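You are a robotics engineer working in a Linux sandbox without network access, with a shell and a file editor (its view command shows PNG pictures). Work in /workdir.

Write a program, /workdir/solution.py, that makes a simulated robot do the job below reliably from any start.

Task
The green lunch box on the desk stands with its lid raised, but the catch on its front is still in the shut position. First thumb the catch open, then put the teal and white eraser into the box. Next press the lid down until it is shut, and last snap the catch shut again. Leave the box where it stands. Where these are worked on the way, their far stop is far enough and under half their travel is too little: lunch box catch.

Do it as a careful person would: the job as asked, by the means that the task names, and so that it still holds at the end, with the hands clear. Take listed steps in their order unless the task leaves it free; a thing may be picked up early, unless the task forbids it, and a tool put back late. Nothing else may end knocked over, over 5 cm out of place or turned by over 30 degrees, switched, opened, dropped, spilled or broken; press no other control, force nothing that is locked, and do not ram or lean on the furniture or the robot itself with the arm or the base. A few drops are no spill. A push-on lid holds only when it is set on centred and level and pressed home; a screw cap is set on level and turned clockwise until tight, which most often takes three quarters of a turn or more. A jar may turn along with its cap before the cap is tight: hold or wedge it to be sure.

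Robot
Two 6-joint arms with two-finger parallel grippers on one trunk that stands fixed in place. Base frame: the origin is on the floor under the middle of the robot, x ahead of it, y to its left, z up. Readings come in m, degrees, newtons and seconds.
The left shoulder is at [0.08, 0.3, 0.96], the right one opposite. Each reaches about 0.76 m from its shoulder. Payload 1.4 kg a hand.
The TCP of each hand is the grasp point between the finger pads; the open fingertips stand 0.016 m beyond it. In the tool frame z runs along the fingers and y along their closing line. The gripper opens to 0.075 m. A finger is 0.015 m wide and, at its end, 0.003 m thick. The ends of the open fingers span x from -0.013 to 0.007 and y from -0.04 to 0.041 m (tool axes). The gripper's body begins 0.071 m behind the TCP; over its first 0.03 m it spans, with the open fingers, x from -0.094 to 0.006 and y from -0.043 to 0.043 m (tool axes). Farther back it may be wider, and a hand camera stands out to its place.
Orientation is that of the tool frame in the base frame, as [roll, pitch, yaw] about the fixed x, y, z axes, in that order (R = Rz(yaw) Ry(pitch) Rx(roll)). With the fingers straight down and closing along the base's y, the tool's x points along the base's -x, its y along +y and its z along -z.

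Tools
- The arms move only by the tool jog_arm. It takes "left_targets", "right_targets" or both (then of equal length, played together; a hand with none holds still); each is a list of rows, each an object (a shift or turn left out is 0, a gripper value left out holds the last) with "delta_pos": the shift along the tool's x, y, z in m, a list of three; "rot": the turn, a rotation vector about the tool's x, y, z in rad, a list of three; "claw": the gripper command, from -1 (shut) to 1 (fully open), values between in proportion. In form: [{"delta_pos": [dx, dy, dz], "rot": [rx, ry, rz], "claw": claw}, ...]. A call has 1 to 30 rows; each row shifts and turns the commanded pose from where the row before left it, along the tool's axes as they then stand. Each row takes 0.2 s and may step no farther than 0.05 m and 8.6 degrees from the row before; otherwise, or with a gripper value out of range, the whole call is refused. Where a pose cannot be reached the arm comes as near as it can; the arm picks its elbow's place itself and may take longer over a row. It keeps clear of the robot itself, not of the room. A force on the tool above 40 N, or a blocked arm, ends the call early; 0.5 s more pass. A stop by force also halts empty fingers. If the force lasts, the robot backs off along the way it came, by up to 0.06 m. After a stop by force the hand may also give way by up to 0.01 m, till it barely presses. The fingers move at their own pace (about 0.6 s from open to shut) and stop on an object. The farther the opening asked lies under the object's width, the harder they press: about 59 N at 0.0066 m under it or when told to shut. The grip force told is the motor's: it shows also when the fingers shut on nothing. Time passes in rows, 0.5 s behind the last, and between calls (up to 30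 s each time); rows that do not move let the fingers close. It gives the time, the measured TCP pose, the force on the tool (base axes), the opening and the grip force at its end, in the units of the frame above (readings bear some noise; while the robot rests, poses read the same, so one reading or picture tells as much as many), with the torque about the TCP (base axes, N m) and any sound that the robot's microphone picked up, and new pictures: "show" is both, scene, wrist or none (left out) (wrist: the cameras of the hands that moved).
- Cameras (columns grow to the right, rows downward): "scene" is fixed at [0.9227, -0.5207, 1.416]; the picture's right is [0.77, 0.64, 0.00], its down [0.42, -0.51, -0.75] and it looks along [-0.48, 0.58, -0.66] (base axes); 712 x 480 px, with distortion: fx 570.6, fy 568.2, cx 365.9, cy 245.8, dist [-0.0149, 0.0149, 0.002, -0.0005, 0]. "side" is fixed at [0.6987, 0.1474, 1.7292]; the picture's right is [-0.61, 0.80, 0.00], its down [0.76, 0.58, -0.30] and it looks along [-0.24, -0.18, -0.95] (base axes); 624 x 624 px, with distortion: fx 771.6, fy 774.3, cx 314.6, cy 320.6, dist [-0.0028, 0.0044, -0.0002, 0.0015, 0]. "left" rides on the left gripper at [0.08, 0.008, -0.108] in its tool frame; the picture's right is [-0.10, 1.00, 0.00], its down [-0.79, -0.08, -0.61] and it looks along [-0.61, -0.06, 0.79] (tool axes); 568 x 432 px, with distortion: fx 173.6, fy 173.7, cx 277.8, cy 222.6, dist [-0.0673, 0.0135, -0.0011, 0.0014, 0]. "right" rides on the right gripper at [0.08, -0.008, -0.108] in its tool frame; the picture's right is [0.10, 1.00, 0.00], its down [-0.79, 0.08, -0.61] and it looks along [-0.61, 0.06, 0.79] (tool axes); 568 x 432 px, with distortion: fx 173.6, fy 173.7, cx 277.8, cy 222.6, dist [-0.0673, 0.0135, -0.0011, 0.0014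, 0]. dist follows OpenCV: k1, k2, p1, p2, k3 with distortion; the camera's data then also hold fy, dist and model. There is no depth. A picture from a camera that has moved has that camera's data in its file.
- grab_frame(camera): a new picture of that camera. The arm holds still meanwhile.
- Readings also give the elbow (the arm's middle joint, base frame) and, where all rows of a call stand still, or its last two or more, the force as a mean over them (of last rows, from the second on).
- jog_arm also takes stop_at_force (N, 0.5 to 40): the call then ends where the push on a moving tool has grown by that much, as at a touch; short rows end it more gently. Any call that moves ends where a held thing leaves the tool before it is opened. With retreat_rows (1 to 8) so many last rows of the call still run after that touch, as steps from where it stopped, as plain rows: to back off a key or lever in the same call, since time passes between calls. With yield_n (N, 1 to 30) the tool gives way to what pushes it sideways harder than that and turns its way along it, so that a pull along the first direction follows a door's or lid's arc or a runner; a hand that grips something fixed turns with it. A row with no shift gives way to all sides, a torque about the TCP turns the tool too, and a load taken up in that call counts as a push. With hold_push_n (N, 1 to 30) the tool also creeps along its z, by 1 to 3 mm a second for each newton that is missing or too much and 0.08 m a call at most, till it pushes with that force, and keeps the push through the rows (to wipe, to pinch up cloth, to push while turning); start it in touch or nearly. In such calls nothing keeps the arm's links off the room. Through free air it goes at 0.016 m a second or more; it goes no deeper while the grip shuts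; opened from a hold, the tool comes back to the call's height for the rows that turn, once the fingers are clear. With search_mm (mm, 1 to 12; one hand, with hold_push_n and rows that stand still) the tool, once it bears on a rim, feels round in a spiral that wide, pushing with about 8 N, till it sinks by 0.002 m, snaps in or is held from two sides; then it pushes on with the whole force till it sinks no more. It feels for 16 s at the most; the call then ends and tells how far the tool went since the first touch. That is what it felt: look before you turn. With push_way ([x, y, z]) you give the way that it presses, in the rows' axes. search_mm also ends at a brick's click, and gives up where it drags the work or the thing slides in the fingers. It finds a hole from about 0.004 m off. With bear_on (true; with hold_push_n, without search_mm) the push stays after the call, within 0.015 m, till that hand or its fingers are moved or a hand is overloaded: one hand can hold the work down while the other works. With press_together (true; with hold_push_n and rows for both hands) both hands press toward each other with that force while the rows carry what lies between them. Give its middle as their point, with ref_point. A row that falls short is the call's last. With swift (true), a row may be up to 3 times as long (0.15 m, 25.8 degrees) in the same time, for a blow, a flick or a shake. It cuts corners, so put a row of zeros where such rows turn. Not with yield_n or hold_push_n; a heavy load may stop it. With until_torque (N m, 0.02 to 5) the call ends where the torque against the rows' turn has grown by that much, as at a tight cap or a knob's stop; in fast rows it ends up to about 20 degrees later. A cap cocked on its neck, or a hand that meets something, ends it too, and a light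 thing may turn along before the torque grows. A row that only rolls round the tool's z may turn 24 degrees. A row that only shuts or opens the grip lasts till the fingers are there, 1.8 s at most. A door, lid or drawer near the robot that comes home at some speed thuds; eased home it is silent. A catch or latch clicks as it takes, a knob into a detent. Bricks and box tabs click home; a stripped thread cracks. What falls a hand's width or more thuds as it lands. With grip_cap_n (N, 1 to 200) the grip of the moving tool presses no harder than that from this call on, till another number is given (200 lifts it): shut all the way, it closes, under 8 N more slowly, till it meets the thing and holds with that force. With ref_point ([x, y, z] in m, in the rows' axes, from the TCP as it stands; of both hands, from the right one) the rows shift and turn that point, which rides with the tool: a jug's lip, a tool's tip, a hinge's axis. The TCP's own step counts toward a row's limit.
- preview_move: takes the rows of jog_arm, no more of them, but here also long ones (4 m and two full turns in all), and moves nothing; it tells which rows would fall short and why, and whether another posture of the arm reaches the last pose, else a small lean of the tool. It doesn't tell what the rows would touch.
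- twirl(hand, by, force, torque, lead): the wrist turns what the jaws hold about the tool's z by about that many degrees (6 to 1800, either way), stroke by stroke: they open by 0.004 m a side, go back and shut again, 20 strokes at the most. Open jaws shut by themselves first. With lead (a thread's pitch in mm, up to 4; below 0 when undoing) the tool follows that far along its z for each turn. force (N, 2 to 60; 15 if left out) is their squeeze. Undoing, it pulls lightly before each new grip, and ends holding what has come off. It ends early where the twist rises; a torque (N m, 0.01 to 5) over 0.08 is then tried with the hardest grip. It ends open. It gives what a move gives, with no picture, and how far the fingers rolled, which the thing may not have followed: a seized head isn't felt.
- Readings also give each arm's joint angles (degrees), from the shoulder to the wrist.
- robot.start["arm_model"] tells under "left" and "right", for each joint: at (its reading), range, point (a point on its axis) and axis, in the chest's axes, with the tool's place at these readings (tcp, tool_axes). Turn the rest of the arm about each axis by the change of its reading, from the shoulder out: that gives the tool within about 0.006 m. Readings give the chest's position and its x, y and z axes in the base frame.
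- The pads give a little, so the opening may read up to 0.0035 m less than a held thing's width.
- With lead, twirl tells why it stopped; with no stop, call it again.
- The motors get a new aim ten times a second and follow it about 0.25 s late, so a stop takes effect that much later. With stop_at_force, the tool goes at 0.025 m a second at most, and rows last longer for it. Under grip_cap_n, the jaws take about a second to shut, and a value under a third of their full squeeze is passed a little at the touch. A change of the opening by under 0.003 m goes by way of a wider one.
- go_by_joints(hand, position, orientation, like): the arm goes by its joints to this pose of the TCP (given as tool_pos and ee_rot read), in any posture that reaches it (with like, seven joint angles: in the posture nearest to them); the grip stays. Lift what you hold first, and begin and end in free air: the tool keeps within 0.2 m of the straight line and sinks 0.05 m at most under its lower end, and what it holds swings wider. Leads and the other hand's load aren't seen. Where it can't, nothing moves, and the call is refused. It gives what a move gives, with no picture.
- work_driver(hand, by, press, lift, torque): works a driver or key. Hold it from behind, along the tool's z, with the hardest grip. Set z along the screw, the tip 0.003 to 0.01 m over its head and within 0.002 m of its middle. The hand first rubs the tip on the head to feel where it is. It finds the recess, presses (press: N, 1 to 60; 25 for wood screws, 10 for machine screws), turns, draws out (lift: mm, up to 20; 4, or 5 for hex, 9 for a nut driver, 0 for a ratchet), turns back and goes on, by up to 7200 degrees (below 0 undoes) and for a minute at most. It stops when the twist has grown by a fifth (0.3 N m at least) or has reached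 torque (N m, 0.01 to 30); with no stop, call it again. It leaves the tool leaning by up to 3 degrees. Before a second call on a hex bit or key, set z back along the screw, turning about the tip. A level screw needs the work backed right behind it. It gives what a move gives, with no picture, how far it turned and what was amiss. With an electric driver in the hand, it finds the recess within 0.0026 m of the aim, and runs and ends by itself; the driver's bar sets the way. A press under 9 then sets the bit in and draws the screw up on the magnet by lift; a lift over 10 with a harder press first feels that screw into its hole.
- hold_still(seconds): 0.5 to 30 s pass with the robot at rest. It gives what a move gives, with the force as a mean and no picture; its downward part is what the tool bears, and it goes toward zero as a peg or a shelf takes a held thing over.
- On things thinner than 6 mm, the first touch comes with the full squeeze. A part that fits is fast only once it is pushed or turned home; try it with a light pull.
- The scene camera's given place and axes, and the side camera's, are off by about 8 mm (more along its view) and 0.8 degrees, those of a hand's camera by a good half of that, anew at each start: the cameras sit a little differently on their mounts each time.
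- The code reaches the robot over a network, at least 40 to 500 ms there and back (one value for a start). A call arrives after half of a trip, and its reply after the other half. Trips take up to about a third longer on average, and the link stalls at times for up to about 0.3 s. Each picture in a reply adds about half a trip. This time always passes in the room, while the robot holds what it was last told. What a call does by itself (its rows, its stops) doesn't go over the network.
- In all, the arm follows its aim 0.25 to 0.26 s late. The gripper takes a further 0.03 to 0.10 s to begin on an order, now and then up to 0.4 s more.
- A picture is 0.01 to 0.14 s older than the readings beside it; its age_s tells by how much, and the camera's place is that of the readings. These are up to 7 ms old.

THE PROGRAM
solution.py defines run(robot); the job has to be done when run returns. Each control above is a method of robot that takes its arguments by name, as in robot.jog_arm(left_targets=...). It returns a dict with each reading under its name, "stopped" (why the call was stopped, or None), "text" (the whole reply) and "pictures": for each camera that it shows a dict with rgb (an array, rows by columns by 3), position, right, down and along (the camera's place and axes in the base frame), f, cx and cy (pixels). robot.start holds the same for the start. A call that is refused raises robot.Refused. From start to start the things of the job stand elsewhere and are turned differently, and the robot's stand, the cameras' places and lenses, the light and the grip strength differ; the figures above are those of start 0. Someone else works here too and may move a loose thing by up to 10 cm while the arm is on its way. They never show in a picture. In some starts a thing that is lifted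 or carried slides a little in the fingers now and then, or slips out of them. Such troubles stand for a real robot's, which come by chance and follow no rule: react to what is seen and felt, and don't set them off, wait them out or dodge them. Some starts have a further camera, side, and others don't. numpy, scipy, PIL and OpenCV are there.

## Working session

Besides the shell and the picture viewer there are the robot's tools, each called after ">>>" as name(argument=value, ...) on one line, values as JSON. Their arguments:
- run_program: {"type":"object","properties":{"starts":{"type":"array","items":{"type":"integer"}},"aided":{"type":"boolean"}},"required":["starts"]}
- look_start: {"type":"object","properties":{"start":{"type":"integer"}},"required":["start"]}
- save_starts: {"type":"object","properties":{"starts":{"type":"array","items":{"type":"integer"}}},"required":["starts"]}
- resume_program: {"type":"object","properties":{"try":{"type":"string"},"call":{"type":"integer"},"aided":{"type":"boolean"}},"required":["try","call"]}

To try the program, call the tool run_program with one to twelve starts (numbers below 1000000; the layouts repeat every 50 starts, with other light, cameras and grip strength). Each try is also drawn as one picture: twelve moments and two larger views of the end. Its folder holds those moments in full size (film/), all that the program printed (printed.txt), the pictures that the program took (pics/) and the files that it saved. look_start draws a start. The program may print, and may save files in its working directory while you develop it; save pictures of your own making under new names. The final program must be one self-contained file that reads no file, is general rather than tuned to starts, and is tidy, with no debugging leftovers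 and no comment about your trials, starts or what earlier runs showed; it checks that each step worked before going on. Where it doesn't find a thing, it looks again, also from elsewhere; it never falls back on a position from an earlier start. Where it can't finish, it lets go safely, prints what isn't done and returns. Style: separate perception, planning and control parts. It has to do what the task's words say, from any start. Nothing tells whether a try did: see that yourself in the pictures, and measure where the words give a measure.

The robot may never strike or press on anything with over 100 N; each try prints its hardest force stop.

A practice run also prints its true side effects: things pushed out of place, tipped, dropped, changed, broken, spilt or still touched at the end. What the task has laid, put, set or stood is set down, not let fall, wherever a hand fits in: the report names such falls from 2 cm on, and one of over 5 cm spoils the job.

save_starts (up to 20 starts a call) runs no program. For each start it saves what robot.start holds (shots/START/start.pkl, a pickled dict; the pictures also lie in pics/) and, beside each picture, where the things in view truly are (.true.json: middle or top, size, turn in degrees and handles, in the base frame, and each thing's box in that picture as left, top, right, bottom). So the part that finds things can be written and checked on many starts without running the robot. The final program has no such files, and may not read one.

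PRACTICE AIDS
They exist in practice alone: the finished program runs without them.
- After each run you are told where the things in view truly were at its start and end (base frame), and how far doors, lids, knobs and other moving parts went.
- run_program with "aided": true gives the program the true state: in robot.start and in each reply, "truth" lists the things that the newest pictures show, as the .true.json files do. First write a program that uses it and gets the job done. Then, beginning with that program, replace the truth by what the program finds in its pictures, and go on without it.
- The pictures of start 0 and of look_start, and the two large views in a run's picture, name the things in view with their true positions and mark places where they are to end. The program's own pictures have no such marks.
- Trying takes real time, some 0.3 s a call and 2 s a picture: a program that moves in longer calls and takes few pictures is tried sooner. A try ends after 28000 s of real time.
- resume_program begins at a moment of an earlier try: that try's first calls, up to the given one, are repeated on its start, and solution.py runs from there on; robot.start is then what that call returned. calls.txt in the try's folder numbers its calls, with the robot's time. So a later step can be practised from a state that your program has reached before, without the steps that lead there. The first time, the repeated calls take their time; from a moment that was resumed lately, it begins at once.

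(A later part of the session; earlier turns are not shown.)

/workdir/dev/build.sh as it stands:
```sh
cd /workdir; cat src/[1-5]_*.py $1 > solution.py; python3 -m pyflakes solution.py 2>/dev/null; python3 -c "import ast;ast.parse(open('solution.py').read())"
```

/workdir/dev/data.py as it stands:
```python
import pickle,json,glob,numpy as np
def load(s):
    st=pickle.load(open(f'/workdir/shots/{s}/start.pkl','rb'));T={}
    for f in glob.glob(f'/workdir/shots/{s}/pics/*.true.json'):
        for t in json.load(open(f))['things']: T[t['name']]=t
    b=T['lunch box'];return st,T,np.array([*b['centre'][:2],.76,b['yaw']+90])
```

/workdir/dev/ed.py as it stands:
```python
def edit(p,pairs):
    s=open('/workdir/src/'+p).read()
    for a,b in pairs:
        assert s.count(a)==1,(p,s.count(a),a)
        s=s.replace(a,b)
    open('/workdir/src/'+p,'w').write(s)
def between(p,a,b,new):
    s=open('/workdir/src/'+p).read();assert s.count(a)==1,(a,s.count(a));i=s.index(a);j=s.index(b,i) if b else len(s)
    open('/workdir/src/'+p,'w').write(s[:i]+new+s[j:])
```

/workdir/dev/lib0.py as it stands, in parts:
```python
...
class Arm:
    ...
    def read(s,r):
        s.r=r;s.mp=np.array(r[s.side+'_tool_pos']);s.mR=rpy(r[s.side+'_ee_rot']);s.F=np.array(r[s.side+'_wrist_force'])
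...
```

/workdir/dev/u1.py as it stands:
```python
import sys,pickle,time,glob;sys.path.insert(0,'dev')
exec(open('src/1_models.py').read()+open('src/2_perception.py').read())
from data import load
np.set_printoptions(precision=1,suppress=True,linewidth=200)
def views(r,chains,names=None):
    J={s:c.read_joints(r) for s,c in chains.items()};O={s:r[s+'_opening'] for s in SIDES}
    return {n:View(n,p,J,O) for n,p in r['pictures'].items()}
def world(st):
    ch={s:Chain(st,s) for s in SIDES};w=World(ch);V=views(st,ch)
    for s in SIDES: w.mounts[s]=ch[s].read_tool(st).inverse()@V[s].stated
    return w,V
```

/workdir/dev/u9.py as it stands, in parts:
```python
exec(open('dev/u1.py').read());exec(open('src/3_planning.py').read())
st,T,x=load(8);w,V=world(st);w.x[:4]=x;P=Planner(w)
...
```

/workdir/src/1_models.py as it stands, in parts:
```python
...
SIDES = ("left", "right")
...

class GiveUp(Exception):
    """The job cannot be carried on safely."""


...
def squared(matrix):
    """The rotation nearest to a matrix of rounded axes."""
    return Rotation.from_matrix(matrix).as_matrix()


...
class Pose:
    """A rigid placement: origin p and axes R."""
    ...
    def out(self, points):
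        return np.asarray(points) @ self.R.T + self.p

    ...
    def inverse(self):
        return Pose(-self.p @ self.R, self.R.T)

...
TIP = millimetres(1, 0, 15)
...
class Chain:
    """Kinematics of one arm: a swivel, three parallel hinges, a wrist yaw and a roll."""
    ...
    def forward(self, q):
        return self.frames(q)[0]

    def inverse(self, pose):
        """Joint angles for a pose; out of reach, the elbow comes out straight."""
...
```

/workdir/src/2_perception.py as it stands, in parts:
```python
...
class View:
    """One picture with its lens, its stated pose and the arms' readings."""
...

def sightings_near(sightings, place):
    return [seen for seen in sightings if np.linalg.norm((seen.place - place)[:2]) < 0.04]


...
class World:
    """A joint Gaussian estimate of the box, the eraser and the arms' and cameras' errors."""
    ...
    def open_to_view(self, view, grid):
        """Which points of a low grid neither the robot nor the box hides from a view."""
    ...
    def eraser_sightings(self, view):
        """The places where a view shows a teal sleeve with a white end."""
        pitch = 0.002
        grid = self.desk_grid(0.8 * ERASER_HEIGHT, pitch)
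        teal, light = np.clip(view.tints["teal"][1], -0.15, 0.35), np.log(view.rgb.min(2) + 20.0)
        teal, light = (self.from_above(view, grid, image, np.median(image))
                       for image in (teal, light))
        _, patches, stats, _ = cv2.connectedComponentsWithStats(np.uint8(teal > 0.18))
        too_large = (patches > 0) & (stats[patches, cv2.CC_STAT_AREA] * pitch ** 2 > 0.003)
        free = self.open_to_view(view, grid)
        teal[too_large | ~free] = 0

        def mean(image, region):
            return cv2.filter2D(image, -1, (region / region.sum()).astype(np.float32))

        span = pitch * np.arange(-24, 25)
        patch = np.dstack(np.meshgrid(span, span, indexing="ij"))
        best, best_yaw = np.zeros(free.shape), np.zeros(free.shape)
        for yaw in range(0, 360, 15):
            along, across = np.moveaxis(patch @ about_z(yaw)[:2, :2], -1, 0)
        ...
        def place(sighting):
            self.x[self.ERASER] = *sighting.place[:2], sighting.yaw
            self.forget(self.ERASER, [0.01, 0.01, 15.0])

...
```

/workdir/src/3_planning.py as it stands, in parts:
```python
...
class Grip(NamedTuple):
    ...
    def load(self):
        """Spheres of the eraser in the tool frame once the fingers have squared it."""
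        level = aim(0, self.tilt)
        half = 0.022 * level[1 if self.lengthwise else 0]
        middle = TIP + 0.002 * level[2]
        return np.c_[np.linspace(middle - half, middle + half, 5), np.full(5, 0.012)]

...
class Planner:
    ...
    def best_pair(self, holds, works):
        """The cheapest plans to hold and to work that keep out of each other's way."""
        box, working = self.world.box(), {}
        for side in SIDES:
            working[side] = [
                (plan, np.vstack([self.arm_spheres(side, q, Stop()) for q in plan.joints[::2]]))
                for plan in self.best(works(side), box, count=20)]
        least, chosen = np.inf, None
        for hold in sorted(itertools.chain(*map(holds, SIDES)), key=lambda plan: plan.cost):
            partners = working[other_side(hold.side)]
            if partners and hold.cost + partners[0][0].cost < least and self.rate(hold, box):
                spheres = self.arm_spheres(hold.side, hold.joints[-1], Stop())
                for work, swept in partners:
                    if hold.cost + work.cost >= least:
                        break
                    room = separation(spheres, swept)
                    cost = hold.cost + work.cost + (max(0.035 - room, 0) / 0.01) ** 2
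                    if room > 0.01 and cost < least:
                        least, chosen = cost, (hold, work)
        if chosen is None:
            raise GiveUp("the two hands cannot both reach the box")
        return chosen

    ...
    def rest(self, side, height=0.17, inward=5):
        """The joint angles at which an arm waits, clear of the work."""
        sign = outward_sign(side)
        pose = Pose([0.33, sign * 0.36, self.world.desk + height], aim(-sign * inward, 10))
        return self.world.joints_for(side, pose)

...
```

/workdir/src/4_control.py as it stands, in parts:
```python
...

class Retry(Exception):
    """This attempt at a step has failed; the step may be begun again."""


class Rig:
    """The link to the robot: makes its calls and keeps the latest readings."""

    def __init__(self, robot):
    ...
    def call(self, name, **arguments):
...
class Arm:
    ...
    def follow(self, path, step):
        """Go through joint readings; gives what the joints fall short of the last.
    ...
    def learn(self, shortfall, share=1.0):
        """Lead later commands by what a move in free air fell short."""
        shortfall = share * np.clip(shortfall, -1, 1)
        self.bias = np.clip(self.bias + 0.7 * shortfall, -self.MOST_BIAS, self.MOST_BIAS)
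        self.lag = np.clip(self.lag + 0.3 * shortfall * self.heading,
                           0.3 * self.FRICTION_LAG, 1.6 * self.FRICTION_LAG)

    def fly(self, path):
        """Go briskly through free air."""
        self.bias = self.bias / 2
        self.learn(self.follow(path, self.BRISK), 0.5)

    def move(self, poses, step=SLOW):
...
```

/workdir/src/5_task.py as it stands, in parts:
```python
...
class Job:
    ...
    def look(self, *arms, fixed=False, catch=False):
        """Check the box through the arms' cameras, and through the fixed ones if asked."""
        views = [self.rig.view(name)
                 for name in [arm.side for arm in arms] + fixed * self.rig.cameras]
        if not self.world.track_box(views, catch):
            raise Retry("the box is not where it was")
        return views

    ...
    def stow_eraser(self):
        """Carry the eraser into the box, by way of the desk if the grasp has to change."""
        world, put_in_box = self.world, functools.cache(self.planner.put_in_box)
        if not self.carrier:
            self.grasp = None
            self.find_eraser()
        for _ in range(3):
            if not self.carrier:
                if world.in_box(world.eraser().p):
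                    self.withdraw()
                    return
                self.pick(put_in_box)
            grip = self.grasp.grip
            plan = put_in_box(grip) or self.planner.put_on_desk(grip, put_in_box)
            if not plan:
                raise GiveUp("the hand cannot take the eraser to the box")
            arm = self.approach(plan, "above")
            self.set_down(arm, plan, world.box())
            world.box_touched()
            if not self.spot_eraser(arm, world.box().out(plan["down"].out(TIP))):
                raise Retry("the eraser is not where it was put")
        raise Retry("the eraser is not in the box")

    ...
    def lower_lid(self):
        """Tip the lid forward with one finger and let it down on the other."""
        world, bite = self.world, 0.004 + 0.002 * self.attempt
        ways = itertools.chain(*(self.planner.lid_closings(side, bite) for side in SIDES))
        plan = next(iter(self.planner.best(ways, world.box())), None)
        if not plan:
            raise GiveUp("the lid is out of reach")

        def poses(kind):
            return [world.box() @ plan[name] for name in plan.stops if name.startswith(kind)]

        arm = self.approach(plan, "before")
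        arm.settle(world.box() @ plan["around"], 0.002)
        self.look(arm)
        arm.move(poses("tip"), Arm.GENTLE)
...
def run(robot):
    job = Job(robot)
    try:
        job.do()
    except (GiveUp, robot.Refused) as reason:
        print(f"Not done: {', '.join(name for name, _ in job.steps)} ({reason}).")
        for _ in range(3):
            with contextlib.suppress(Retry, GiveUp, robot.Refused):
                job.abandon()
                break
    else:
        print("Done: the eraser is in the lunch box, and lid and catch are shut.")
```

>>> resume_program(try="019_start53", call=46)

```text
start 53: the program crashed; ended at 94 s after 1 calls; force stops 0; side effects: none; picture: runs/020_start53/film.png
truly, at the start (base frame, m): lunch box catch middle [0.531, -0.1, 0.807], turned to 0.0 degrees (shut 0.0, open 80.0); eraser middle [0.655, 0.1, 0.766], turned 101.0 degrees; lunch box middle [0.609, -0.1, 0.781], turned -90.0 degrees; lunch box lid middle [0.683, -0.1, 0.881], turned to 75.0 degrees (shut 0.0, open 105.0); coin middle [0.7, 0.25, 0.761], turned -90.0 degrees; tumbler middle [0.73, -0.27, 0.806], turned -90.0 degrees; toy car middle [0.759, 0.39, 0.773], turned -70.0 degrees; rear wheel middle [0.752, 0.41, 0.766], turned to 0.0 degrees (shut 0.0, open 360.0); front wheel middle [0.766, 0.37, 0.766], turned to 0.0 degrees (shut 0.0, open 360.0); sponge middle [0.72, -0.51, 0.778]; coin middle [0.78, 0.25, 0.761], turned -90.0 degrees; coin middle [0.79, 0.195, 0.761], turned -90.0 degrees; water bottle middle [0.83, -0.37, 0.866], turned -90.0 degrees; lid middle [0.83, -0.37, 0.97], turned -90.0 degrees
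truly, at the end (base frame, m): lunch box catch middle [0.519, -0.1, 0.787], turned to 80.0 degrees (shut 0.0, open 80.0); eraser middle [0.655, 0.1, 0.766], turned 101.0 degrees; lunch box middle [0.609, -0.1, 0.781], turned -90.0 degrees; lunch box lid middle [0.72, -0.1, 0.87], turned to 105.0 degrees (shut 0.0, open 105.0); coin middle [0.7, 0.25, 0.761], turned -90.0 degrees; pencil middle [0.819, 0.09, 0.764], turned -8.0 degrees; coin middle [0.79, 0.195, 0.761], turned -90.0 degrees; coin middle [0.78, 0.25, 0.761], turned -90.0 degrees; notebook middle [0.834, -0.05, 0.766], turned -86.0 degrees; front wheel middle [0.766, 0.37, 0.766], turned to 0.0 degrees (shut 0.0, open 360.0); toy car middle [0.759, 0.39, 0.773], turned -70.0 degrees; rear wheel middle [0.752, 0.41, 0.766], turned to 0.0 degrees (shut 0.0, open 360.0); money tin middle [0.969, 0.18, 0.805], turned -90.0 degrees; letter block middle [0.869, 0.35, 0.777], turned -102.0 degrees; letter block middle [0.959, 0.31, 0.777], turned -68.0 degrees; tumbler middle [0.73, -0.27, 0.806], turned -90.0 degrees
truly, parts that move: lunch box catch turns from 0 (shut) to 80 (open) degrees: 0 at the start, 0 to 80 on the way, 80 at the end; lunch box lid turns from 0 (shut) to 105 (open) degrees: 75 at the start, 75 to 105 on the way, 105 at the end; rear wheel turns from 0 (shut) to 360 (open) degrees: 0 at the start, 0 to 0 on the way, 0 at the end; front wheel turns from 0 (shut) to 360 (open) degrees: 0 at the start, 0 to 0 on the way, 0 at the end
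Traceback (most recent call last):
  File "solution.py", line 9, in run
    for k in range(4): shot('now')
                       ~~~~^^^^^^^
  File "solution.py", line 8, in shot
    print(tag,round(r['time'],2),p.get('age_s'),np.round(s,1),'top',np.percentile(ys,2),'left',np.percentile(xs,2),r['left_tool_pos'],r['left_joint angles'])
                    ~^^^^^^^^
KeyError: 'time'
```

```bash
cd /workdir; cat > dev/u25.py <<'E'
exec(open('dev/u1.py').read())
all_=[]
for f in sorted(glob.glob('runs/01[3479]_*/log.pkl')):
    L=pickle.load(open(f,'rb'));w=World({s:Chain(L['start'],s) for s in SIDES});M={}
    for e in L['log']:
        if e['kind']!='box': continue
        for v in e['views']:
            s=v['name']
            if s not in SIDES: continue
            V=v['picture'];st=Pose(V['position'],squared(np.array([V['right'],V['down'],V['along']]).T))
            rd=w.chains[s].forward(v['joints'][s]);M.setdefault(s,rd.inverse()@st)
            t=st@M[s].inverse();d=(t.out(TIP)-rd.out(TIP))*1000;all_.append(np.linalg.norm(d))
            if np.linalg.norm(d)>1.5: print(f[5:-8],e['n'],s[0],v['joints'][s].round(0),'tip moved',d.round(1),'dq',(w.chains[s].inverse(t)-v['joints'][s]).round(1))
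print(len(all_),np.percentile(all_,[50,75,90,95,99]))
E
python3 dev/u25.py | sed 's/  */ /g;s/\. / /g;s/\.\]/]/g'
```

```text
013_start10 77 r [ 18 52 60 17 103 -79] tip moved [-0.7 -1.4 -1.2] dq [-0.1 -0.2 0.6 -0.3 0.1 -0.1]
013_start10 81 r [ 24 27 111 -15 109 -77] tip moved [-0.9 -1.7 -1.4] dq [-0.1 -0 0.5 -0.4 0 -0.1]
013_start10 83 r [ 26 30 123 -30 112 -77] tip moved [-1 -1.6 -1.4] dq [-0.1 0 0.4 -0.5 0 -0.2]
013_start10 88 r [ 31 17 135 -28 116 -73] tip moved [-0.5 -1.8 -1.2] dq [-0.2 0 0.4 -0.4 -0.1 -0.2]
013_start10 93 r [ 14 39 66 50 91 -43] tip moved [ 0.4 -1 -1.2] dq [-0.1 0.1 0.2 -0.2 -0.1 -0.2]
013_start10 100 r [ 14 47 69 41 91 -43] tip moved [-0.9 -1.2 -0.4] dq [-0.1 -0.1 0.3 -0 -0 -0.1]
013_start10 122 r [-12 0 114 52 87 -19] tip moved [-1.6 0.1 -0.9] dq [-0 -0.1 0.3 0.1 0 -0 ]
013_start11 45 r [43 75 23 35 99 7] tip moved [-2.2 -0.6 -1.8] dq [ 0.1 -1.5 3.2 -1.5 0.1 0.1]
013_start11 47 r [ 45 71 34 26 104 10] tip moved [-1 -0.9 -1 ] dq [ 0 -0.7 1.6 -0.8 0 0 ]
013_start11 76 r [ 17 26 89 14 103 -80] tip moved [-1.5 0.6 -0.8] dq [ 0.1 -0.3 0.6 -0.3 0 -0 ]
013_start11 81 r [ 15 44 74 11 101 -81] tip moved [-2 -0.6 -1.3] dq [-0 -0.3 0.7 -0.1 -0.1 0 ]
013_start11 85 r [ 20 20 117 -10 105 -78] tip moved [-1.9 0.2 -0.9] dq [ 0.1 -0.2 0.5 -0.2 0.1 0.1]
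013_start11 87 r [ 21 24 125 -19 106 -77] tip moved [-1.6 -0.3 -0.6] dq [ 0 -0.2 0.5 -0.4 -0 0 ]
013_start11 92 r [ 26 10 137 -16 110 -74] tip moved [-1.6 -0.2 -1 ] dq [ 0.1 -0.1 0.5 -0.3 0.1 0 ]
013_start21 21 l [ 54 66 37 26 118 21] tip moved [ 0.9 -0.5 1.8] dq [-0.1 0.3 -0.8 0.4 -0.1 0.1]
013_start21 49 r [ 40 51 72 36 82 -16] tip moved [ 0.8 -0.1 -1.4] dq [-0.1 0.4 -0.4 0.2 -0.1 -0.1]
013_start21 105 l [ 66 63 69 2 126 -58] tip moved [-0.8 -2.4 1 ] dq [ 0.1 0.2 -0.8 0.7 -0.1 0.2]
013_start21 107 l [ 65 66 66 1 125 -59] tip moved [-0.3 -2 1 ] dq [ 0.1 0.2 -0.7 0.5 -0.1 0.2]
013_start21 117 l [ 63 65 63 4 124 -61] tip moved [-0.2 -2.1 1 ] dq [ 0.1 0.3 -0.9 0.6 -0.1 0.2]
013_start24 71 r [ 34 15 103 20 122 -57] tip moved [-0.3 -1.8 -1.5] dq [-0.2 -0.2 0.6 -0.5 -0 -0.2]
013_start24 76 r [ 28 29 97 9 118 -62] tip moved [-0.6 -1.8 -1.2] dq [-0.2 -0.2 0.6 -0.4 -0.1 -0.2]
013_start24 80 r [ 42 14 123 3 130 -50] tip moved [-0.3 -2.2 -1.6] dq [-0.2 -0.1 0.6 -0.6 -0 -0.2]
013_start24 82 r [ 45 20 128 -3 129 -45] tip moved [-0.8 -2 -1.6] dq [-0.1 -0 0.6 -0.5 -0 -0.2]
013_start24 87 r [ 55 11 130 10 134 -34] tip moved [-1.3 -2.1 -1.7] dq [-0 -0.1 0.6 -0.3 0 -0.1]
013_start24 95 r [ 25 18 112 29 92 -39] tip moved [-0.6 -1.8 -0.6] dq [-0.2 -0.2 0.5 -0.3 -0.1 -0.3]
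013_start24 99 r [ 25 20 113 26 92 -40] tip moved [-1.1 -1.7 -0.8] dq [-0.1 -0.2 0.5 -0.2 -0 -0.2]
013_start24 115 r [ 25 20 113 26 92 -40] tip moved [-0.9 -1.5 -0.7] dq [-0.2 -0.2 0.5 -0.3 -0.1 -0.2]
013_start26 69 r [ 18 23 93 13 104 -76] tip moved [-0.9 1.4 0.2] dq [ 0.2 -0.1 0.2 -0.1 0.2 0.2]
013_start26 74 r [ 16 40 80 8 103 -78] tip moved [-1 1.8 0.4] dq [ 0.2 -0.1 0.1 0 0.2 0.2]
013_start26 78 r [ 22 18 120 -11 109 -74] tip moved [-1.3 1.3 0.1] dq [ 0.3 -0.1 0.2 0 0.2 0.2]
013_start26 85 r [ 29 8 139 -16 113 -68] tip moved [-1.2 1.3 0.1] dq [ 0.3 -0.1 0.1 0.1 0.3 0.3]
013_start26 100 l [ 69 63 65 9 123 -55] tip moved [ 0.7 -1.6 0.9] dq [-0 0.4 -1 0.7 -0 -0 ]
013_start26 102 l [ 68 66 61 8 122 -56] tip moved [ 1.6 -1.4 0.8] dq [-0.1 0.4 -1.1 0.6 -0 -0.1]
013_start26 112 l [ 66 65 56 13 121 -58] tip moved [ 1.2 -1.3 0.6] dq [-0.1 0.4 -1.1 0.7 -0.2 -0 ]
013_start27 20 r [ 27 27 96 28 113 35] tip moved [-0.7 1.2 -1.1] dq [ 0.2 0.1 0.1 -0.1 0.1 0.1]
013_start27 79 r [ 33 32 101 2 128 -59] tip moved [-0.1 -1.7 -0.7] dq [-0.2 -0.1 0.4 -0.4 -0.1 -0.1]
014_start2 44 r [52 60 55 31 87 -4] tip moved [ 1.4 -0.4 -0.5] dq [-0.1 0.2 -0.3 0.1 -0.1 -0.1]
014_start2 118 l [ 73 63 63 47 139 -5] tip moved [ 0.4 -1.4 1.1] dq [ 0 0.2 -0.7 0.4 0.1 0.1]
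014_start28 44 l [ 18 49 64 61 67 -69] tip moved [-0.9 -1.4 0.7] dq [ 0.2 -0 -0.1 0.1 0.1 0.2]
014_start32 95 r [ 41 27 86 27 125 -50] tip moved [-1.8 -0.6 -1.3] dq [ 0.1 -0.3 0.7 -0.3 0.1 0.2]
014_start32 98 r [ 35 40 79 18 121 -57] tip moved [-2 -0.7 -1.5] dq [ 0.1 -0.3 0.9 -0.5 0.1 -0 ]
014_start32 102 r [ 49 26 109 5 134 -46] tip moved [-1.6 -0.7 -1.7] dq [ 0.1 -0.1 0.5 -0.3 0.1 0.1]
014_start32 105 r [ 53 30 118 -7 137 -43] tip moved [-2.1 -0.8 -2.3] dq [ 0.2 0.1 0.4 -0.2 0.2 0.3]
014_start32 110 r [ 62 22 119 10 142 -31] tip moved [-2.4 -0.3 -1.5] dq [ 0.3 -0 0.3 0 0.1 0.5]
014_start32 120 l [ 45 43 70 41 91 -41] tip moved [ 1 2 -0.4] dq [-0.3 -0.1 0.2 -0.1 -0.1 -0.2]
014_start32 128 r [ 67 33 121 8 137 -19] tip moved [-2.3 -0.4 -1.5] dq [0.3 0.2 0.1 0.1 0.1 0.5]
014_start32 131 r [ 65 35 121 4 136 -22] tip moved [-1.9 -0.5 -1.7] dq [ 0.3 0.2 0.3 -0.2 0.1 0.3]
014_start32 141 r [ 61 31 121 4 135 -27] tip moved [-2.6 -0.5 -1.9] dq [ 0.3 0.1 0.3 -0.1 0.1 0.4]
014_start5 32 r [16 48 61 50 74 7] tip moved [ 1.1 -1.3 -0.3] dq [-0.2 0 0.1 -0.2 -0.1 -0.1]
014_start5 104 r [48 63 44 38 87 -9] tip moved [0 1.6 0.4] dq [ 0.1 0.2 -0.4 0 -0.1 -0 ]
014_start5 136 r [ 25 37 72 27 109 102] tip moved [-1.1 0.9 -0.9] dq [ 0.2 -0.1 0.2 -0.1 0.1 0.1]
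014_start5 161 r [ 29 31 106 -6 114 104] tip moved [-1.2 0.6 -1.2] dq [0.2 0 0.1 0.1 0.2 0.1]
014_start5 164 r [ 31 33 118 -21 115 103] tip moved [-0.9 0.7 -1.1] dq [ 0.2 0.1 0.1 -0.1 0.2 0.1]
014_start5 169 r [ 36 20 130 -18 119 107] tip moved [-1.1 0.9 -1.3] dq [ 0.3 0.2 -0 0.1 0.2 0.2]
014_start5 174 r [ 29 46 56 62 92 -45] tip moved [1.4 1.7 0.3] dq [ 0.1 0.4 -0.8 0.2 0 -0.2]
014_start5 184 l [ 62 50 97 -1 137 -43] tip moved [ 0.4 -2.3 1.8] dq [ 0.1 -0 -0.5 0.4 -0.1 0.1]
014_start5 208 l [ 62 50 95 0 137 -43] tip moved [ 0.3 -1.6 1 ] dq [ 0.1 0.1 -0.4 0.3 0 0 ]
014_start5 220 l [ 57 51 91 1 134 -48] tip moved [-0.1 -1.5 0.7] dq [ 0.1 0.1 -0.4 0.4 0 0.1]
014_start8 20 r [ 26 14 115 18 106 21] tip moved [-0.7 -0.2 -1.5] dq [-0 -0 0.4 -0.4 -0 -0 ]
014_start8 43 r [44 68 37 28 91 0] tip moved [-0.3 -0.3 -1.5] dq [ 0 -0.6 1.6 -1.2 0 -0 ]
014_start8 46 r [45 76 32 25 92 1] tip moved [-0 -1.3 -1.2] dq [-0.1 -0.8 2 -1.3 -0 -0 ]
017_start13 23 l [ 57 47 76 9 117 20] tip moved [-0.7 -1.4 -0.3] dq [ 0.1 0.2 -0.2 0 -0.1 -0.1]
017_start13 47 r [-12 2 113 57 87 -14] tip moved [-1.5 -0.5 -0.4] dq [-0.2 -0.2 0.3 0 0 -0.1]
017_start13 49 r [42 64 44 27 85 -2] tip moved [-1.9 -0.8 -0.1] dq [ 0.1 -0.8 1.6 -0.8 0.1 0.1]
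017_start13 51 r [42 69 45 22 83 -5] tip moved [-1.5 -1 0 ] dq [ 0 -0.8 1.6 -0.8 0.1 0.1]
017_start13 81 r [ 25 21 97 14 103 -76] tip moved [-2.3 -1.5 -1 ] dq [ 0 -0.5 1 -0.5 0.1 -0.1]
017_start13 84 r [ 23 38 84 10 102 -77] tip moved [-2.6 -1.4 -1.1] dq [-0 -0.6 1.2 -0.7 -0 0 ]
017_start13 89 r [ 29 16 124 -9 107 -74] tip moved [-2.4 -1.6 -1.8] dq [-0 -0.3 0.9 -0.6 -0 -0 ]
017_start13 93 r [ 30 21 132 -19 107 -72] tip moved [-2.3 -1.2 -1.7] dq [ 0.1 -0.1 0.7 -0.7 0.2 0 ]
017_start13 99 r [ 36 4 142 -12 111 -68] tip moved [-2.2 -1.3 -1.7] dq [ 0.1 -0.2 0.7 -0.6 0.1 0 ]
017_start13 117 l [ 69 54 80 12 119 -57] tip moved [ 1.5 0.9 -0.3] dq [-0.2 -0.1 0.4 -0.5 -0.2 -0.2]
017_start13 119 l [ 67 57 77 11 119 -58] tip moved [ 1.5 1.3 -0.2] dq [-0.2 -0.2 0.4 -0.3 -0.2 -0.3]
017_start13 130 l [ 64 55 75 13 117 -60] tip moved [ 1.4 1.3 -0.7] dq [-0.2 -0.1 0.4 -0.4 -0.2 -0.3]
017_start2 123 l [ 70 51 78 32 132 -23] tip moved [-0.1 -1.4 0.5] dq [ 0.1 0.2 -0.6 0.4 0.1 0.1]
017_start20 23 l [ 58 51 62 23 118 28] tip moved [ 0.8 -0.9 1.1] dq [-0 0.2 -0.5 0.2 0 0.1]
017_start20 81 r [ 24 32 94 3 101 -85] tip moved [1.4 1.5 2.8] dq [ 0.1 0.1 -0.6 0.2 0.2 0.1]
017_start20 115 l [ 70 66 50 39 123 -36] tip moved [ 0.2 -1.5 1.3] dq [ 0 0.4 -1.1 0.7 0 0.1]
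017_start20 119 l [ 70 69 48 39 123 -36] tip moved [ 0.5 -0.9 1.2] dq [ 0 0.3 -0.8 0.5 0.1 0 ]
017_start20 130 l [ 68 69 43 43 123 -38] tip moved [-0 -1.5 1.1] dq [ 0.1 0.5 -1.2 0.7 0.1 0 ]
017_start24 74 r [ 34 15 102 20 122 -57] tip moved [ 0 -2.3 -1.5] dq [-0.2 -0.1 0.5 -0.4 0 -0.3]
017_start24 80 r [ 28 29 97 9 118 -61] tip moved [-0.8 -2 -1.6] dq [-0.2 -0.2 0.7 -0.6 -0.1 -0.3]
017_start24 85 r [ 42 14 123 4 129 -49] tip moved [-0.8 -1.8 -1.6] dq [-0.1 -0.1 0.6 -0.4 -0.1 -0.2]
017_start24 89 r [ 45 20 129 -3 129 -46] tip moved [-0.8 -1.9 -1.6] dq [-0.1 0 0.5 -0.4 -0 -0.1]
017_start24 95 r [ 52 10 130 8 133 -38] tip moved [-0.7 -1.8 -1.6] dq [-0.1 -0.1 0.5 -0.4 0 -0.2]
017_start24 104 r [ 23 22 105 31 91 -40] tip moved [-0.5 -2.1 -0.5] dq [-0.2 -0.2 0.4 -0.3 -0.1 -0.2]
017_start24 130 r [ 23 24 107 27 91 -40] tip moved [-0.8 -1.3 -0.7] dq [-0.1 -0.2 0.4 -0.3 -0 -0.2]
017_start28 46 l [ 18 50 63 61 67 -69] tip moved [-1.1 -1.2 0.5] dq [ 0.2 -0.1 0.1 0.1 -0 0.1]
017_start28 58 l [46 53 57 47 90 -2] tip moved [-1.5 -1.7 0.3] dq [ 0.2 0.2 -0.5 0.4 0 0.1]
017_start28 130 r [ 54 16 144 -6 130 -34] tip moved [-0.4 -1.4 -0.3] dq [-0.1 -0.2 0.3 -0.1 -0.1 -0.1]
017_start3 13 l [29 52 58 28 78 30] tip moved [-0.4 -1.3 0.7] dq [ 0.1 0.1 -0.4 0.3 0 0 ]
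017_start3 50 l [ 13 67 36 41 58 -40] tip moved [-4.4 0.2 -3.7] dq [ 0.1 -0.2 0.7 0.5 0 0.1]
017_start3 59 l [ 12 66 36 41 58 -40] tip moved [-3.5 -0.5 -3.8] dq [ 0.1 0 0.5 0.4 -0.1 0.1]
017_start3 63 l [ 13 69 40 33 58 -39] tip moved [ 0.4 -0.6 1.5] dq [ 0 -0.1 -0.1 0 -0 0.2]
017_start3 82 l [ 37 62 50 20 103 15] tip moved [-0.3 -0.7 1.5] dq [ 0.1 -0.1 -0.2 0.2 0.1 0 ]
017_start3 92 r [ 18 39 69 24 103 105] tip moved [ 0 2.2 -0.9] dq [ 0.3 0.2 -0.2 0 0.2 0.1]
017_start3 95 r [ 16 59 46 26 102 104] tip moved [ 0.3 1.8 -0.4] dq [ 0.2 0.3 -0.4 0.1 0.1 0.1]
017_start3 100 r [ 21 30 106 -10 106 107] tip moved [ 0.3 1.4 -1.1] dq [ 0.2 0.3 -0.2 -0 0.2 0 ]
017_start3 104 r [ 23 34 118 -26 108 106] tip moved [ 0.1 1.4 -0.9] dq [ 0.2 0.2 -0.2 -0 0.3 0.1]
017_start3 110 r [ 27 19 131 -25 111 109] tip moved [-0.3 2.3 -1.1] dq [ 0.4 0.3 -0.2 0.1 0.3 0.1]
017_start3 124 r [ 21 54 57 49 90 -38] tip moved [ 0.6 -1.1 -1.1] dq [-0.1 0.2 -0.2 0.1 0 -0.1]
017_start3 129 l [ 61 59 75 6 136 -43] tip moved [-1.1 -2 0.5] dq [ 0.2 0.1 -0.3 0.2 0 0.1]
017_start3 142 l [ 59 62 66 11 135 -45] tip moved [-1.2 -1.6 0.8] dq [ 0.2 0 -0.2 0.1 0.1 0.1]
017_start3 142 r [ 21 54 57 49 90 -38] tip moved [ 0.6 -1 -1 ] dq [-0.1 0.3 -0.2 0.1 0 -0.1]
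017_start3 150 r [-12 2 113 54 87 -13] tip moved [-1.5 0.3 -1.4] dq [-0 -0.1 0.4 -0.1 -0 -0 ]
019_start53 47 l [ 13 68 36 41 57 -40] tip moved [-0.5 -0.3 -2.4] dq [ 0.1 0.8 -1.2 0.9 0.1 0 ]
019_start53 83 r [ 18 40 68 25 103 105] tip moved [-2.1 0.8 -0.9] dq [ 0.1 -0.4 1 -0.5 0 0.1]
019_start53 87 r [ 16 60 44 27 101 104] tip moved [-1.9 0.5 -0.7] dq [ 0.1 -0.7 1.5 -0.8 0.1 0.2]
019_start53 92 r [ 20 30 106 -11 106 106] tip moved [-2.1 1.2 -1.3] dq [ 0.2 -0.1 0.6 -0.5 0.1 0.2]
019_start53 96 r [ 22 33 118 -26 109 107] tip moved [-1.9 0.5 -0.8] dq [ 0.2 -0.1 0.5 -0.4 0.2 0.2]
019_start53 102 r [ 27 19 131 -25 112 109] tip moved [-2 0.4 -1.3] dq [ 0.2 -0 0.5 -0.5 0.2 0.2]
019_start53 123 l [ 61 62 73 5 136 -44] tip moved [ 0.9 -0.6 1.2] dq [-0 0.1 -0.4 0.3 0 -0 ]
019_start55 85 r [ 26 39 70 28 109 102] tip moved [-1.1 -0.7 0.8] dq [ 0 -0.6 0.9 -0.7 0.2 -0 ]
019_start55 88 r [ 23 58 49 29 108 100] tip moved [-1.7 -1 -0.1] dq [-0 -0.8 1.4 -0.7 0.1 -0 ]
019_start55 93 r [ 29 32 105 -6 113 104] tip moved [-1.9 -1.1 -0.2] dq [ 0 -0.4 0.7 -0.4 0.1 -0.1]
019_start55 97 r [ 32 34 118 -21 116 104] tip moved [-2 -1.2 -0.4] dq [ 0 -0.3 0.6 -0.3 0.1 0.1]
019_start55 103 r [ 37 21 130 -19 120 107] tip moved [-1.8 -1.2 0.2] dq [ 0.1 -0.4 0.5 0 0.1 0.1]
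019_start55 108 l [ 37 50 53 49 93 -40] tip moved [ 1.9 -0.6 0.6] dq [-0.1 0.2 -0.4 -0.1 -0 -0.1]
019_start55 122 r [ 52 40 120 -19 129 -59] tip moved [-2 1.7 -0.8] dq [ 0.3 0 -0 0.2 0 0.4]
019_start55 124 r [ 51 43 118 -20 129 -61] tip moved [-1.9 1.5 -0.1] dq [ 0.3 -0.1 0 0.2 0 0.3]
019_start55 135 r [ 48 40 114 -16 127 -63] tip moved [-2.2 1.6 -0.3] dq [ 0.3 -0.1 -0.1 0.5 0.1 0.4]
019_start57 79 r [ 37 39 67 29 118 -64] tip moved [-0.5 -1.5 -1.1] dq [-0.1 -0.2 0.6 -0.3 -0.1 -0 ]
019_start57 85 r [ 33 57 49 29 116 -67] tip moved [-0.8 -1.8 -1.1] dq [-0.1 -0.6 1.3 -0.8 -0 -0.1]
019_start57 90 r [ 43 32 100 -0 125 -62] tip moved [-0.2 -2.1 -1.5] dq [-0.2 -0.1 0.6 -0.5 -0.1 -0.2]
019_start57 94 r [ 46 35 111 -14 128 -61] tip moved [-0.5 -1.6 -1.3] dq [-0.1 -0.1 0.5 -0.4 -0.1 -0.1]
019_start57 100 r [ 53 24 119 -8 134 -55] tip moved [-0.3 -1.9 -1.5] dq [-0.1 -0.1 0.6 -0.6 -0.1 -0.2]
019_start57 106 r [ 31 38 69 52 93 -40] tip moved [-0.6 -1.4 -0.7] dq [-0.1 -0.2 0.5 -0.2 -0.1 -0.1]
019_start57 110 r [ 30 44 70 45 93 -41] tip moved [-0.4 -2 -0.6] dq [-0.2 -0.3 0.6 -0.3 -0 -0.1]
019_start57 115 r [ 30 46 71 43 92 -41] tip moved [-0.2 -2 -0.6] dq [-0.2 -0.2 0.5 -0.3 -0 -0.1]
019_start57 133 r [ 30 46 72 42 93 -41] tip moved [-0.3 -1.8 -0.5] dq [-0.2 -0.2 0.5 -0.2 -0 -0.1]
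019_start61 23 l [ 53 64 44 20 102 9] tip moved [ 1.3 -0.8 0.2] dq [-0 0.1 0.1 -0.6 0 -0 ]
019_start61 48 r [ 45 69 37 25 109 15] tip moved [-1.9 0.3 0.2] dq [ 0.1 -0.7 1.3 -0.7 0.1 0 ]
019_start61 48 r [ 45 69 37 25 109 15] tip moved [-1.9 0.3 0.2] dq [ 0.1 -0.7 1.3 -0.7 0.1 0 ]
019_start61 50 r [ 45 77 32 21 108 15] tip moved [-1.5 -0.3 0.2] dq [ 0.1 -0.8 1.6 -0.7 0.1 0 ]
019_start61 50 r [ 45 77 32 21 108 15] tip moved [-1.5 -0.3 0.2] dq [ 0.1 -0.8 1.6 -0.7 0.1 0 ]
019_start61 75 r [ 17 27 88 14 102 -80] tip moved [-1.9 -0.4 -1.1] dq [ 0 -0.4 1 -0.7 0 -0 ]
019_start61 78 r [ 16 44 73 11 102 -82] tip moved [-2 -0.5 -0.8] dq [ 0 -0.5 1 -0.6 0 -0 ]
019_start61 83 r [ 20 21 117 -11 106 -79] tip moved [-2 -0.5 -1.5] dq [ 0 -0.2 0.7 -0.6 0.1 0.1]
019_start61 87 r [ 22 24 125 -19 106 -77] tip moved [-2.1 -0.5 -1.2] dq [ 0.1 -0.1 0.7 -0.7 0.2 0 ]
019_start61 93 r [ 26 9 136 -14 110 -74] tip moved [-1.9 -0.2 -1.5] dq [ 0.2 -0 0.6 -0.6 0.2 0 ]
019_start61 107 r [ 10 41 80 37 91 -43] tip moved [-1.4 -0.6 -0.4] dq [-0 -0.3 0.7 -0.4 0.1 -0 ]
019_start61 111 l [ 67 70 58 10 127 -58] tip moved [ 1.9 1.2 -0.1] dq [-0.2 -0 0.2 -0.3 0 -0.2]
019_start61 113 l [ 66 73 52 10 126 -60] tip moved [2 1.5 0.4] dq [-0.2 -0.1 0.3 -0.3 0.1 -0.2]
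019_start61 124 l [ 63 74 46 15 125 -62] tip moved [ 1.5 1.6 -0.2] dq [-0.2 -0.3 0.7 -0.6 -0 -0.2]
019_start63 118 l [ 70 60 71 16 129 -47] tip moved [ 0.3 -2 1.5] dq [ 0 0.2 -0.8 0.5 -0.1 -0 ]
019_start63 120 l [ 69 62 70 15 129 -48] tip moved [ 0.6 -1.9 1 ] dq [ 0 0.3 -0.8 0.5 -0 0 ]
019_start63 131 l [ 66 60 68 17 127 -51] tip moved [ 0.2 -1.8 0.6] dq [ 0.1 0.3 -0.8 0.4 0 -0 ]
019_start63 139 r [-12 1 114 55 87 -14] tip moved [-1.7 0.3 -0.8] dq [ 0 -0.1 0.3 -0 0.1 0.1]
019_start71 78 r [ 18 35 77 24 101 -78] tip moved [-1.8 -0.5 -1.1] dq [ 0 -0.4 0.8 -0.4 0.1 -0 ]
019_start71 81 r [ 16 54 57 24 100 -79] tip moved [-1.6 -0.1 -0.8] dq [ 0 -0.5 1.1 -0.5 0 -0.3]
019_start71 86 r [ 21 28 111 -10 105 -78] tip moved [-1.9 -0.5 -1 ] dq [ 0.1 -0.2 0.6 -0.4 0.1 0 ]
019_start71 90 r [ 23 31 124 -26 107 -78] tip moved [-1.6 -0.6 -1.3] dq [ 0 -0 0.4 -0.3 0.1 0 ]
019_start71 96 r [ 26 16 136 -24 109 -76] tip moved [-1.9 -0.2 -1.4] dq [ 0.2 -0 0.4 -0.2 0.2 0.1]
019_start71 129 l [ 63 67 59 6 124 -60] tip moved [ 1 1 -0.6] dq [-0.2 -0.1 0.4 -0.4 -0.2 -0.2]
019_start74 52 l [ 22 36 88 25 80 -21] tip moved [-0.4 -1.4 0.8] dq [ 0.2 -0.1 -0 0 0 0.2]
019_start74 63 l [49 53 59 35 91 -1] tip moved [-0.7 -1.6 0.9] dq [ 0.2 0 -0.2 0.1 0.1 0.2]
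019_start74 85 r [ 28 29 97 9 119 -62] tip moved [ 0.1 -1.4 -0.7] dq [-0.2 -0.1 0.3 -0.2 -0.2 -0.2]
019_start74 90 r [ 42 14 123 3 129 -50] tip moved [ 0.3 -1.1 -1.1] dq [-0.2 -0 0.2 -0.2 -0.3 -0.2]
019_start74 94 r [ 45 19 129 -4 129 -46] tip moved [ 0.3 -1.4 -0.8] dq [-0.3 -0.1 0.3 -0.3 -0.3 -0.2]
019_start74 100 r [ 55 9 131 10 134 -35] tip moved [ 0.1 -1.3 -1.1] dq [-0.2 -0.2 0.5 -0.5 -0.3 -0.3]
019_start74 114 l [43 52 63 42 89 83] tip moved [0.8 1.3 0.1] dq [-0.2 0.1 -0.3 0.3 -0 -0.1]
019_start74 119 r [ 62 24 137 -3 137 -25] tip moved [ 0.3 -1.5 -0.8] dq [-0.2 -0.1 0.4 -0.6 -0.2 -0.5]
019_start74 121 r [ 62 28 138 -7 136 -25] tip moved [-0.4 -1.3 -0.7] dq [-0.1 -0.1 0.5 -0.5 -0.2 -0.2]
019_start74 132 r [ 58 22 137 -5 135 -30] tip moved [-0 -1.4 -0.9] dq [-0.2 -0.1 0.4 -0.5 -0.3 -0.3]
773 [0.9 1.4 2.1 2.4 3.1]
```

```bash
cd /workdir; cat > solution.py <<'E'
import numpy as np, cv2
def run(robot):
    def shot(tag,r=None):
        r=r or robot.grab_frame(camera='left');p=r['pictures']['left']
        green=(p['rgb'][...,1].astype(int)-p['rgb'][...,[0,2]].max(2)>12)[:225,:260];ys,xs=np.nonzero(green)
        print(tag,p.get('age_s'),'top',np.percentile(ys,2),'left',np.percentile(xs,2),np.round(np.array(p['position'])*1000).astype(int),round(np.degrees(np.arcsin(p['along'][2])),1))
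    for k in range(5): shot('now')
    r=robot.hold_still(seconds=2.0);print(r['left_joint angles']);shot('later');shot('later')
    for d in (0.004,-0.008):
        r=robot.jog_arm(left_targets=[dict(delta_pos=[0,0,-d/2])]*2);print(r['left_joint angles']);shot(f'back {d}');shot('again')
E
```

```text
(no output)
```

>>> resume_program(try="019_start53", call=46)

```text
start 53: the program ran to its end; ended at 99 s after 14 calls; force stops 0; side effects: none; picture: runs/021_start53/film.png
truly, at the start (base frame, m): lunch box catch middle [0.531, -0.1, 0.807], turned to 0.0 degrees (shut 0.0, open 80.0); eraser middle [0.655, 0.1, 0.766], turned 101.0 degrees; lunch box middle [0.609, -0.1, 0.781], turned -90.0 degrees; lunch box lid middle [0.683, -0.1, 0.881], turned to 75.0 degrees (shut 0.0, open 105.0); coin middle [0.7, 0.25, 0.761], turned -90.0 degrees; tumbler middle [0.73, -0.27, 0.806], turned -90.0 degrees; toy car middle [0.759, 0.39, 0.773], turned -70.0 degrees; rear wheel middle [0.752, 0.41, 0.766], turned to 0.0 degrees (shut 0.0, open 360.0); front wheel middle [0.766, 0.37, 0.766], turned to 0.0 degrees (shut 0.0, open 360.0); sponge middle [0.72, -0.51, 0.778]; coin middle [0.78, 0.25, 0.761], turned -90.0 degrees; coin middle [0.79, 0.195, 0.761], turned -90.0 degrees; water bottle middle [0.83, -0.37, 0.866], turned -90.0 degrees; lid middle [0.83, -0.37, 0.97], turned -90.0 degrees
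truly, at the end (base frame, m): lunch box catch middle [0.519, -0.1, 0.787], turned to 80.0 degrees (shut 0.0, open 80.0); eraser middle [0.655, 0.1, 0.766], turned 101.0 degrees; lunch box middle [0.609, -0.1, 0.781], turned -90.0 degrees; lunch box lid middle [0.72, -0.1, 0.87], turned to 105.0 degrees (shut 0.0, open 105.0); coin middle [0.7, 0.25, 0.761], turned -90.0 degrees; pencil middle [0.819, 0.09, 0.764], turned -8.0 degrees; coin middle [0.79, 0.195, 0.761], turned -90.0 degrees; coin middle [0.78, 0.25, 0.761], turned -90.0 degrees; notebook middle [0.834, -0.05, 0.766], turned -86.0 degrees; front wheel middle [0.766, 0.37, 0.766], turned to 0.0 degrees (shut 0.0, open 360.0); toy car middle [0.759, 0.39, 0.773], turned -70.0 degrees; money tin middle [0.969, 0.18, 0.805], turned -90.0 degrees; rear wheel middle [0.752, 0.41, 0.766], turned to 0.0 degrees (shut 0.0, open 360.0); letter block middle [0.869, 0.35, 0.777], turned -102.0 degrees; letter block middle [0.959, 0.31, 0.777], turned -68.0 degrees; tumbler middle [0.73, -0.27, 0.806], turned -90.0 degrees
truly, parts that move: lunch box catch turns from 0 (shut) to 80 (open) degrees: 0 at the start, 0 to 80 on the way, 80 at the end; lunch box lid turns from 0 (shut) to 105 (open) degrees: 75 at the start, 75 to 105 on the way, 105 at the end; rear wheel turns from 0 (shut) to 360 (open) degrees: 0 at the start, 0 to 0 on the way, 0 at the end; front wheel turns from 0 (shut) to 360 (open) degrees: 0 at the start, 0 to 0 on the way, 0 at the end
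now 0.088 top 182.0 left 167.0 [597 216 872] -5.8
now 0.095 top 182.0 left 166.0 [595 217 871] -6.1
now 0.105 top 180.0 left 164.60000000000002 [595 217 871] -6.1
now 0.106 top 177.42000000000002 left 163.0 [595 217 871] -6.1
now 0.096 top 175.0 left 162.0 [595 217 871] -6.1
[13.0, 67.9, 0.0, 35.1, 41.5, 57.3, -39.9]
later 0.101 top 170.0 left 158.0 [597 216 873] -5.8
later 0.091 top 170.0 left 158.0 [597 216 873] -5.8
[12.8, 68.1, 0.0, 34.8, 42.1, 57.2, -40.1]
back 0.004 0.089 top 171.0 left 160.0 [596 218 872] -6.0
again 0.08 top 172.0 left 159.74 [596 218 872] -6.0
[13.1, 69.1, 0.0, 32.3, 42.5, 57.1, -40.1]
back -0.008 0.101 top 168.0 left 156.0 [601 215 875] -5.3
again 0.111 top 168.0 left 157.0 [600 214 874] -5.4
```

```bash
cd /workdir; python3 - <<'E'
exec(open('dev/ed.py').read())
edit('1_models.py',[('''class GiveUp(Exception):
    """The job cannot be carried on safely."""
''','''class Retry(Exception):
    """This attempt at a step has failed; the step may be begun again after a new look."""


class GiveUp(Exception):
    """The job cannot be carried on safely."""
''')])
edit('4_control.py',[('''class Retry(Exception):
    """This attempt at a step has failed; the step may be begun again."""


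''',''),
('''        """Go briskly through free air."""
        self.bias = self.bias / 2
        self.learn(self.follow(path, self.BRISK), 0.5)
''','''        """Go briskly through free air, and let the soft arm come to rest."""
        self.bias = self.bias / 2
        self.learn(self.follow(path, self.BRISK), 0.5)
        self.rig.call("hold_still", seconds=2.0)
''')])
s=open('src/3_planning.py').read().replace('raise GiveUp(','raise Retry(');open('src/3_planning.py','w').write(s)
edit('5_task.py',[('raise GiveUp("the hand cannot take','raise Retry("the hand cannot take'),('raise GiveUp("the lid is out','raise Retry("the lid is out'),
('except (GiveUp, robot.Refused) as reason','except (Retry, GiveUp, robot.Refused) as reason')])
edit('2_perception.py',[('''        _, patches, stats, _ = cv2.connectedComponentsWithStats(np.uint8(teal > 0.18))
        too_large = (patches > 0) & (stats[patches, cv2.CC_STAT_AREA] * pitch ** 2 > 0.003)
        free = self.open_to_view(view, grid)
        teal[too_large | ~free] = 0
''','''        free = self.open_to_view(view, grid)
        teal[large_patches(teal > 0.18, 0.003 / pitch ** 2) | ~free] = 0
'''),('''def sightings_near(''','''def large_patches(mask, area):
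    """The patches of a mask that have over so many cells or run out of its edge."""
    framed = np.pad(np.uint8(mask), 1, constant_values=1)
    _, patches, stats, _ = cv2.connectedComponentsWithStats(framed)
    large = (patches > 0) & (stats[patches, cv2.CC_STAT_AREA] > area)
    return (large | (patches == patches[0, 0]))[1:-1, 1:-1]


def sightings_near(''')])
E
cat > dev/u23.py <<'E'
exec(open('dev/u1.py').read())
L=pickle.load(open('runs/019_start24/log.pkl','rb'))
e=L['log'][12];w=World({s:Chain(L['start'],s) for s in SIDES});w.mounts={k:Pose(*m) for k,m in e['mounts'].items()};w.x=e['x'].copy();w.P=e['P'].copy()
V=[View(v['name'],v['picture'],v['joints'],v['openings']) for v in e['views']]
print([(round(s.score,2),s.place.round(3).tolist(),s.yaw) for s in w.eraser_sightings(V[0])])
# all sightings in all hand/fixed views of recent runs that are far from the truth
for f in sorted(glob.glob('runs/01[79]_*/log.pkl')):
    L=pickle.load(open(f,'rb'));w=World({s:Chain(L['start'],s) for s in SIDES})
    for i,e in enumerate(L['log']):
        if e['kind']!='box' or not 40<e['n']<62 or 'eraser' not in e['truth']: continue
        w.mounts={k:Pose(*m) for k,m in e['mounts'].items()};w.x=e['after'];t=np.array(e['truth']['eraser']['centre'][:2])
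        for v in e['views']:
            for s in w.eraser_sightings(View(v['name'],v['picture'],v['joints'],v['openings'])):
                if np.linalg.norm(s.place[:2]-t)>0.04 and s.score>.15: print(f[5:-8],i,v['name'],round(s.score,2),s.place[:2].round(2).tolist(),t.tolist())
E
timeout 550 python3 dev/u23.py; sh dev/tr.sh 019_start71 60 70;  sh dev/tr.sh 019_start55 89 103
```

```text
[(np.float64(0.28), [0.576, 0.084, 0.766], np.float64(285.0)), (np.float64(0.13), [0.792, 0.22, 0.766], np.float64(195.0)), (np.float64(0.12), [0.794, 0.156, 0.766], np.float64(165.0))]
017_start20 12 left 0.24 [0.66, -0.36] [0.476, -0.126]
017_start28 6 scene 0.23 [0.8, 0.11] [0.508, 0.116]
017_start28 12 scene 0.22 [0.8, 0.11] [0.426, -0.098]
019_start53 10 left 0.3 [0.63, 0.14] [0.655, 0.1]
 62 BOX[13] True ri8 sc5 si6 [-1 3 -3] 587,-186,2 L104.5 C79 | 579,-189,2 L105.0 C80.0
63 135s r se.ap (-2,1,67 a11 t25 r0) F [ 0 0 -1] op 21
64 137s r se.set_down.lower (-1,-1,24 a9 t25 r-1) F [ 1 0 -2] op 21
65 139s r se.set_down.lower (1,-0,8 a10 t25 r-1) F [ 1 0 -3] op 21
67 144s r se.set_down (2,1,72 a11 t26 r1) F [ 0 -1 1] op 38
 68 BOX[14] True ri8 [-3 4 -1] 589,-190,3 L104.4 C79 | 580,-192,2 L105.0 C80.0
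 68 ERASER[15] True ri:0.49 ri10/23 at 584,-190,194 ([0.571, -0.193, 0.77], -169.0, 0)
69 150s r se.withdraw.park (-265,-158,156 a1 t10 r-2) F [0 0 1] op 38
90 178s r sl.lower_lid (-1,3,150 a1 t56 r92) F [-3 -1 1] op 50
 93 BOX[23] True ri7 sc8 si10 [ 4 -2 2] 582,-46,0 L57.0 C76 | 570,-50,0 L56.1 C80.0
94 183s r sl.lower_lid (-36,-1,95 a0 t57 r90) F [-2 -1 2] op 75
 97 BOX[24] True ri9 sc8 si8 [0 0 0] 583,-47,0 L11.3 C76 | 570,-50,0 L10.1 C80.0
98 186s r sl.lower_lid (-41,-1,83 a-0 t58 r90) F [-1 0 1] op 75
 ! 99 {'heard': 'click'}
99 189s r sl.lower_lid (-64,1,89 a0 t58 r90) F [-6 -2 5] op 75
100 191s r sl.lower_lid (-95,0,129 a0 t58 r90) F [-4 -2 3] op 75
 103 BOX[25] True ri10 sc8 si8 [ 0 -1 0] 583,-47,0 L1.2 C76 | 570,-50,0 L-0.0 C80.0
```

```bash
cd /workdir; grep -n "hold_still\|def go_by\|def jog_arm" dev/mock.py; sh dev/build.sh dev/dbg.py
```

```text
(no output)
```

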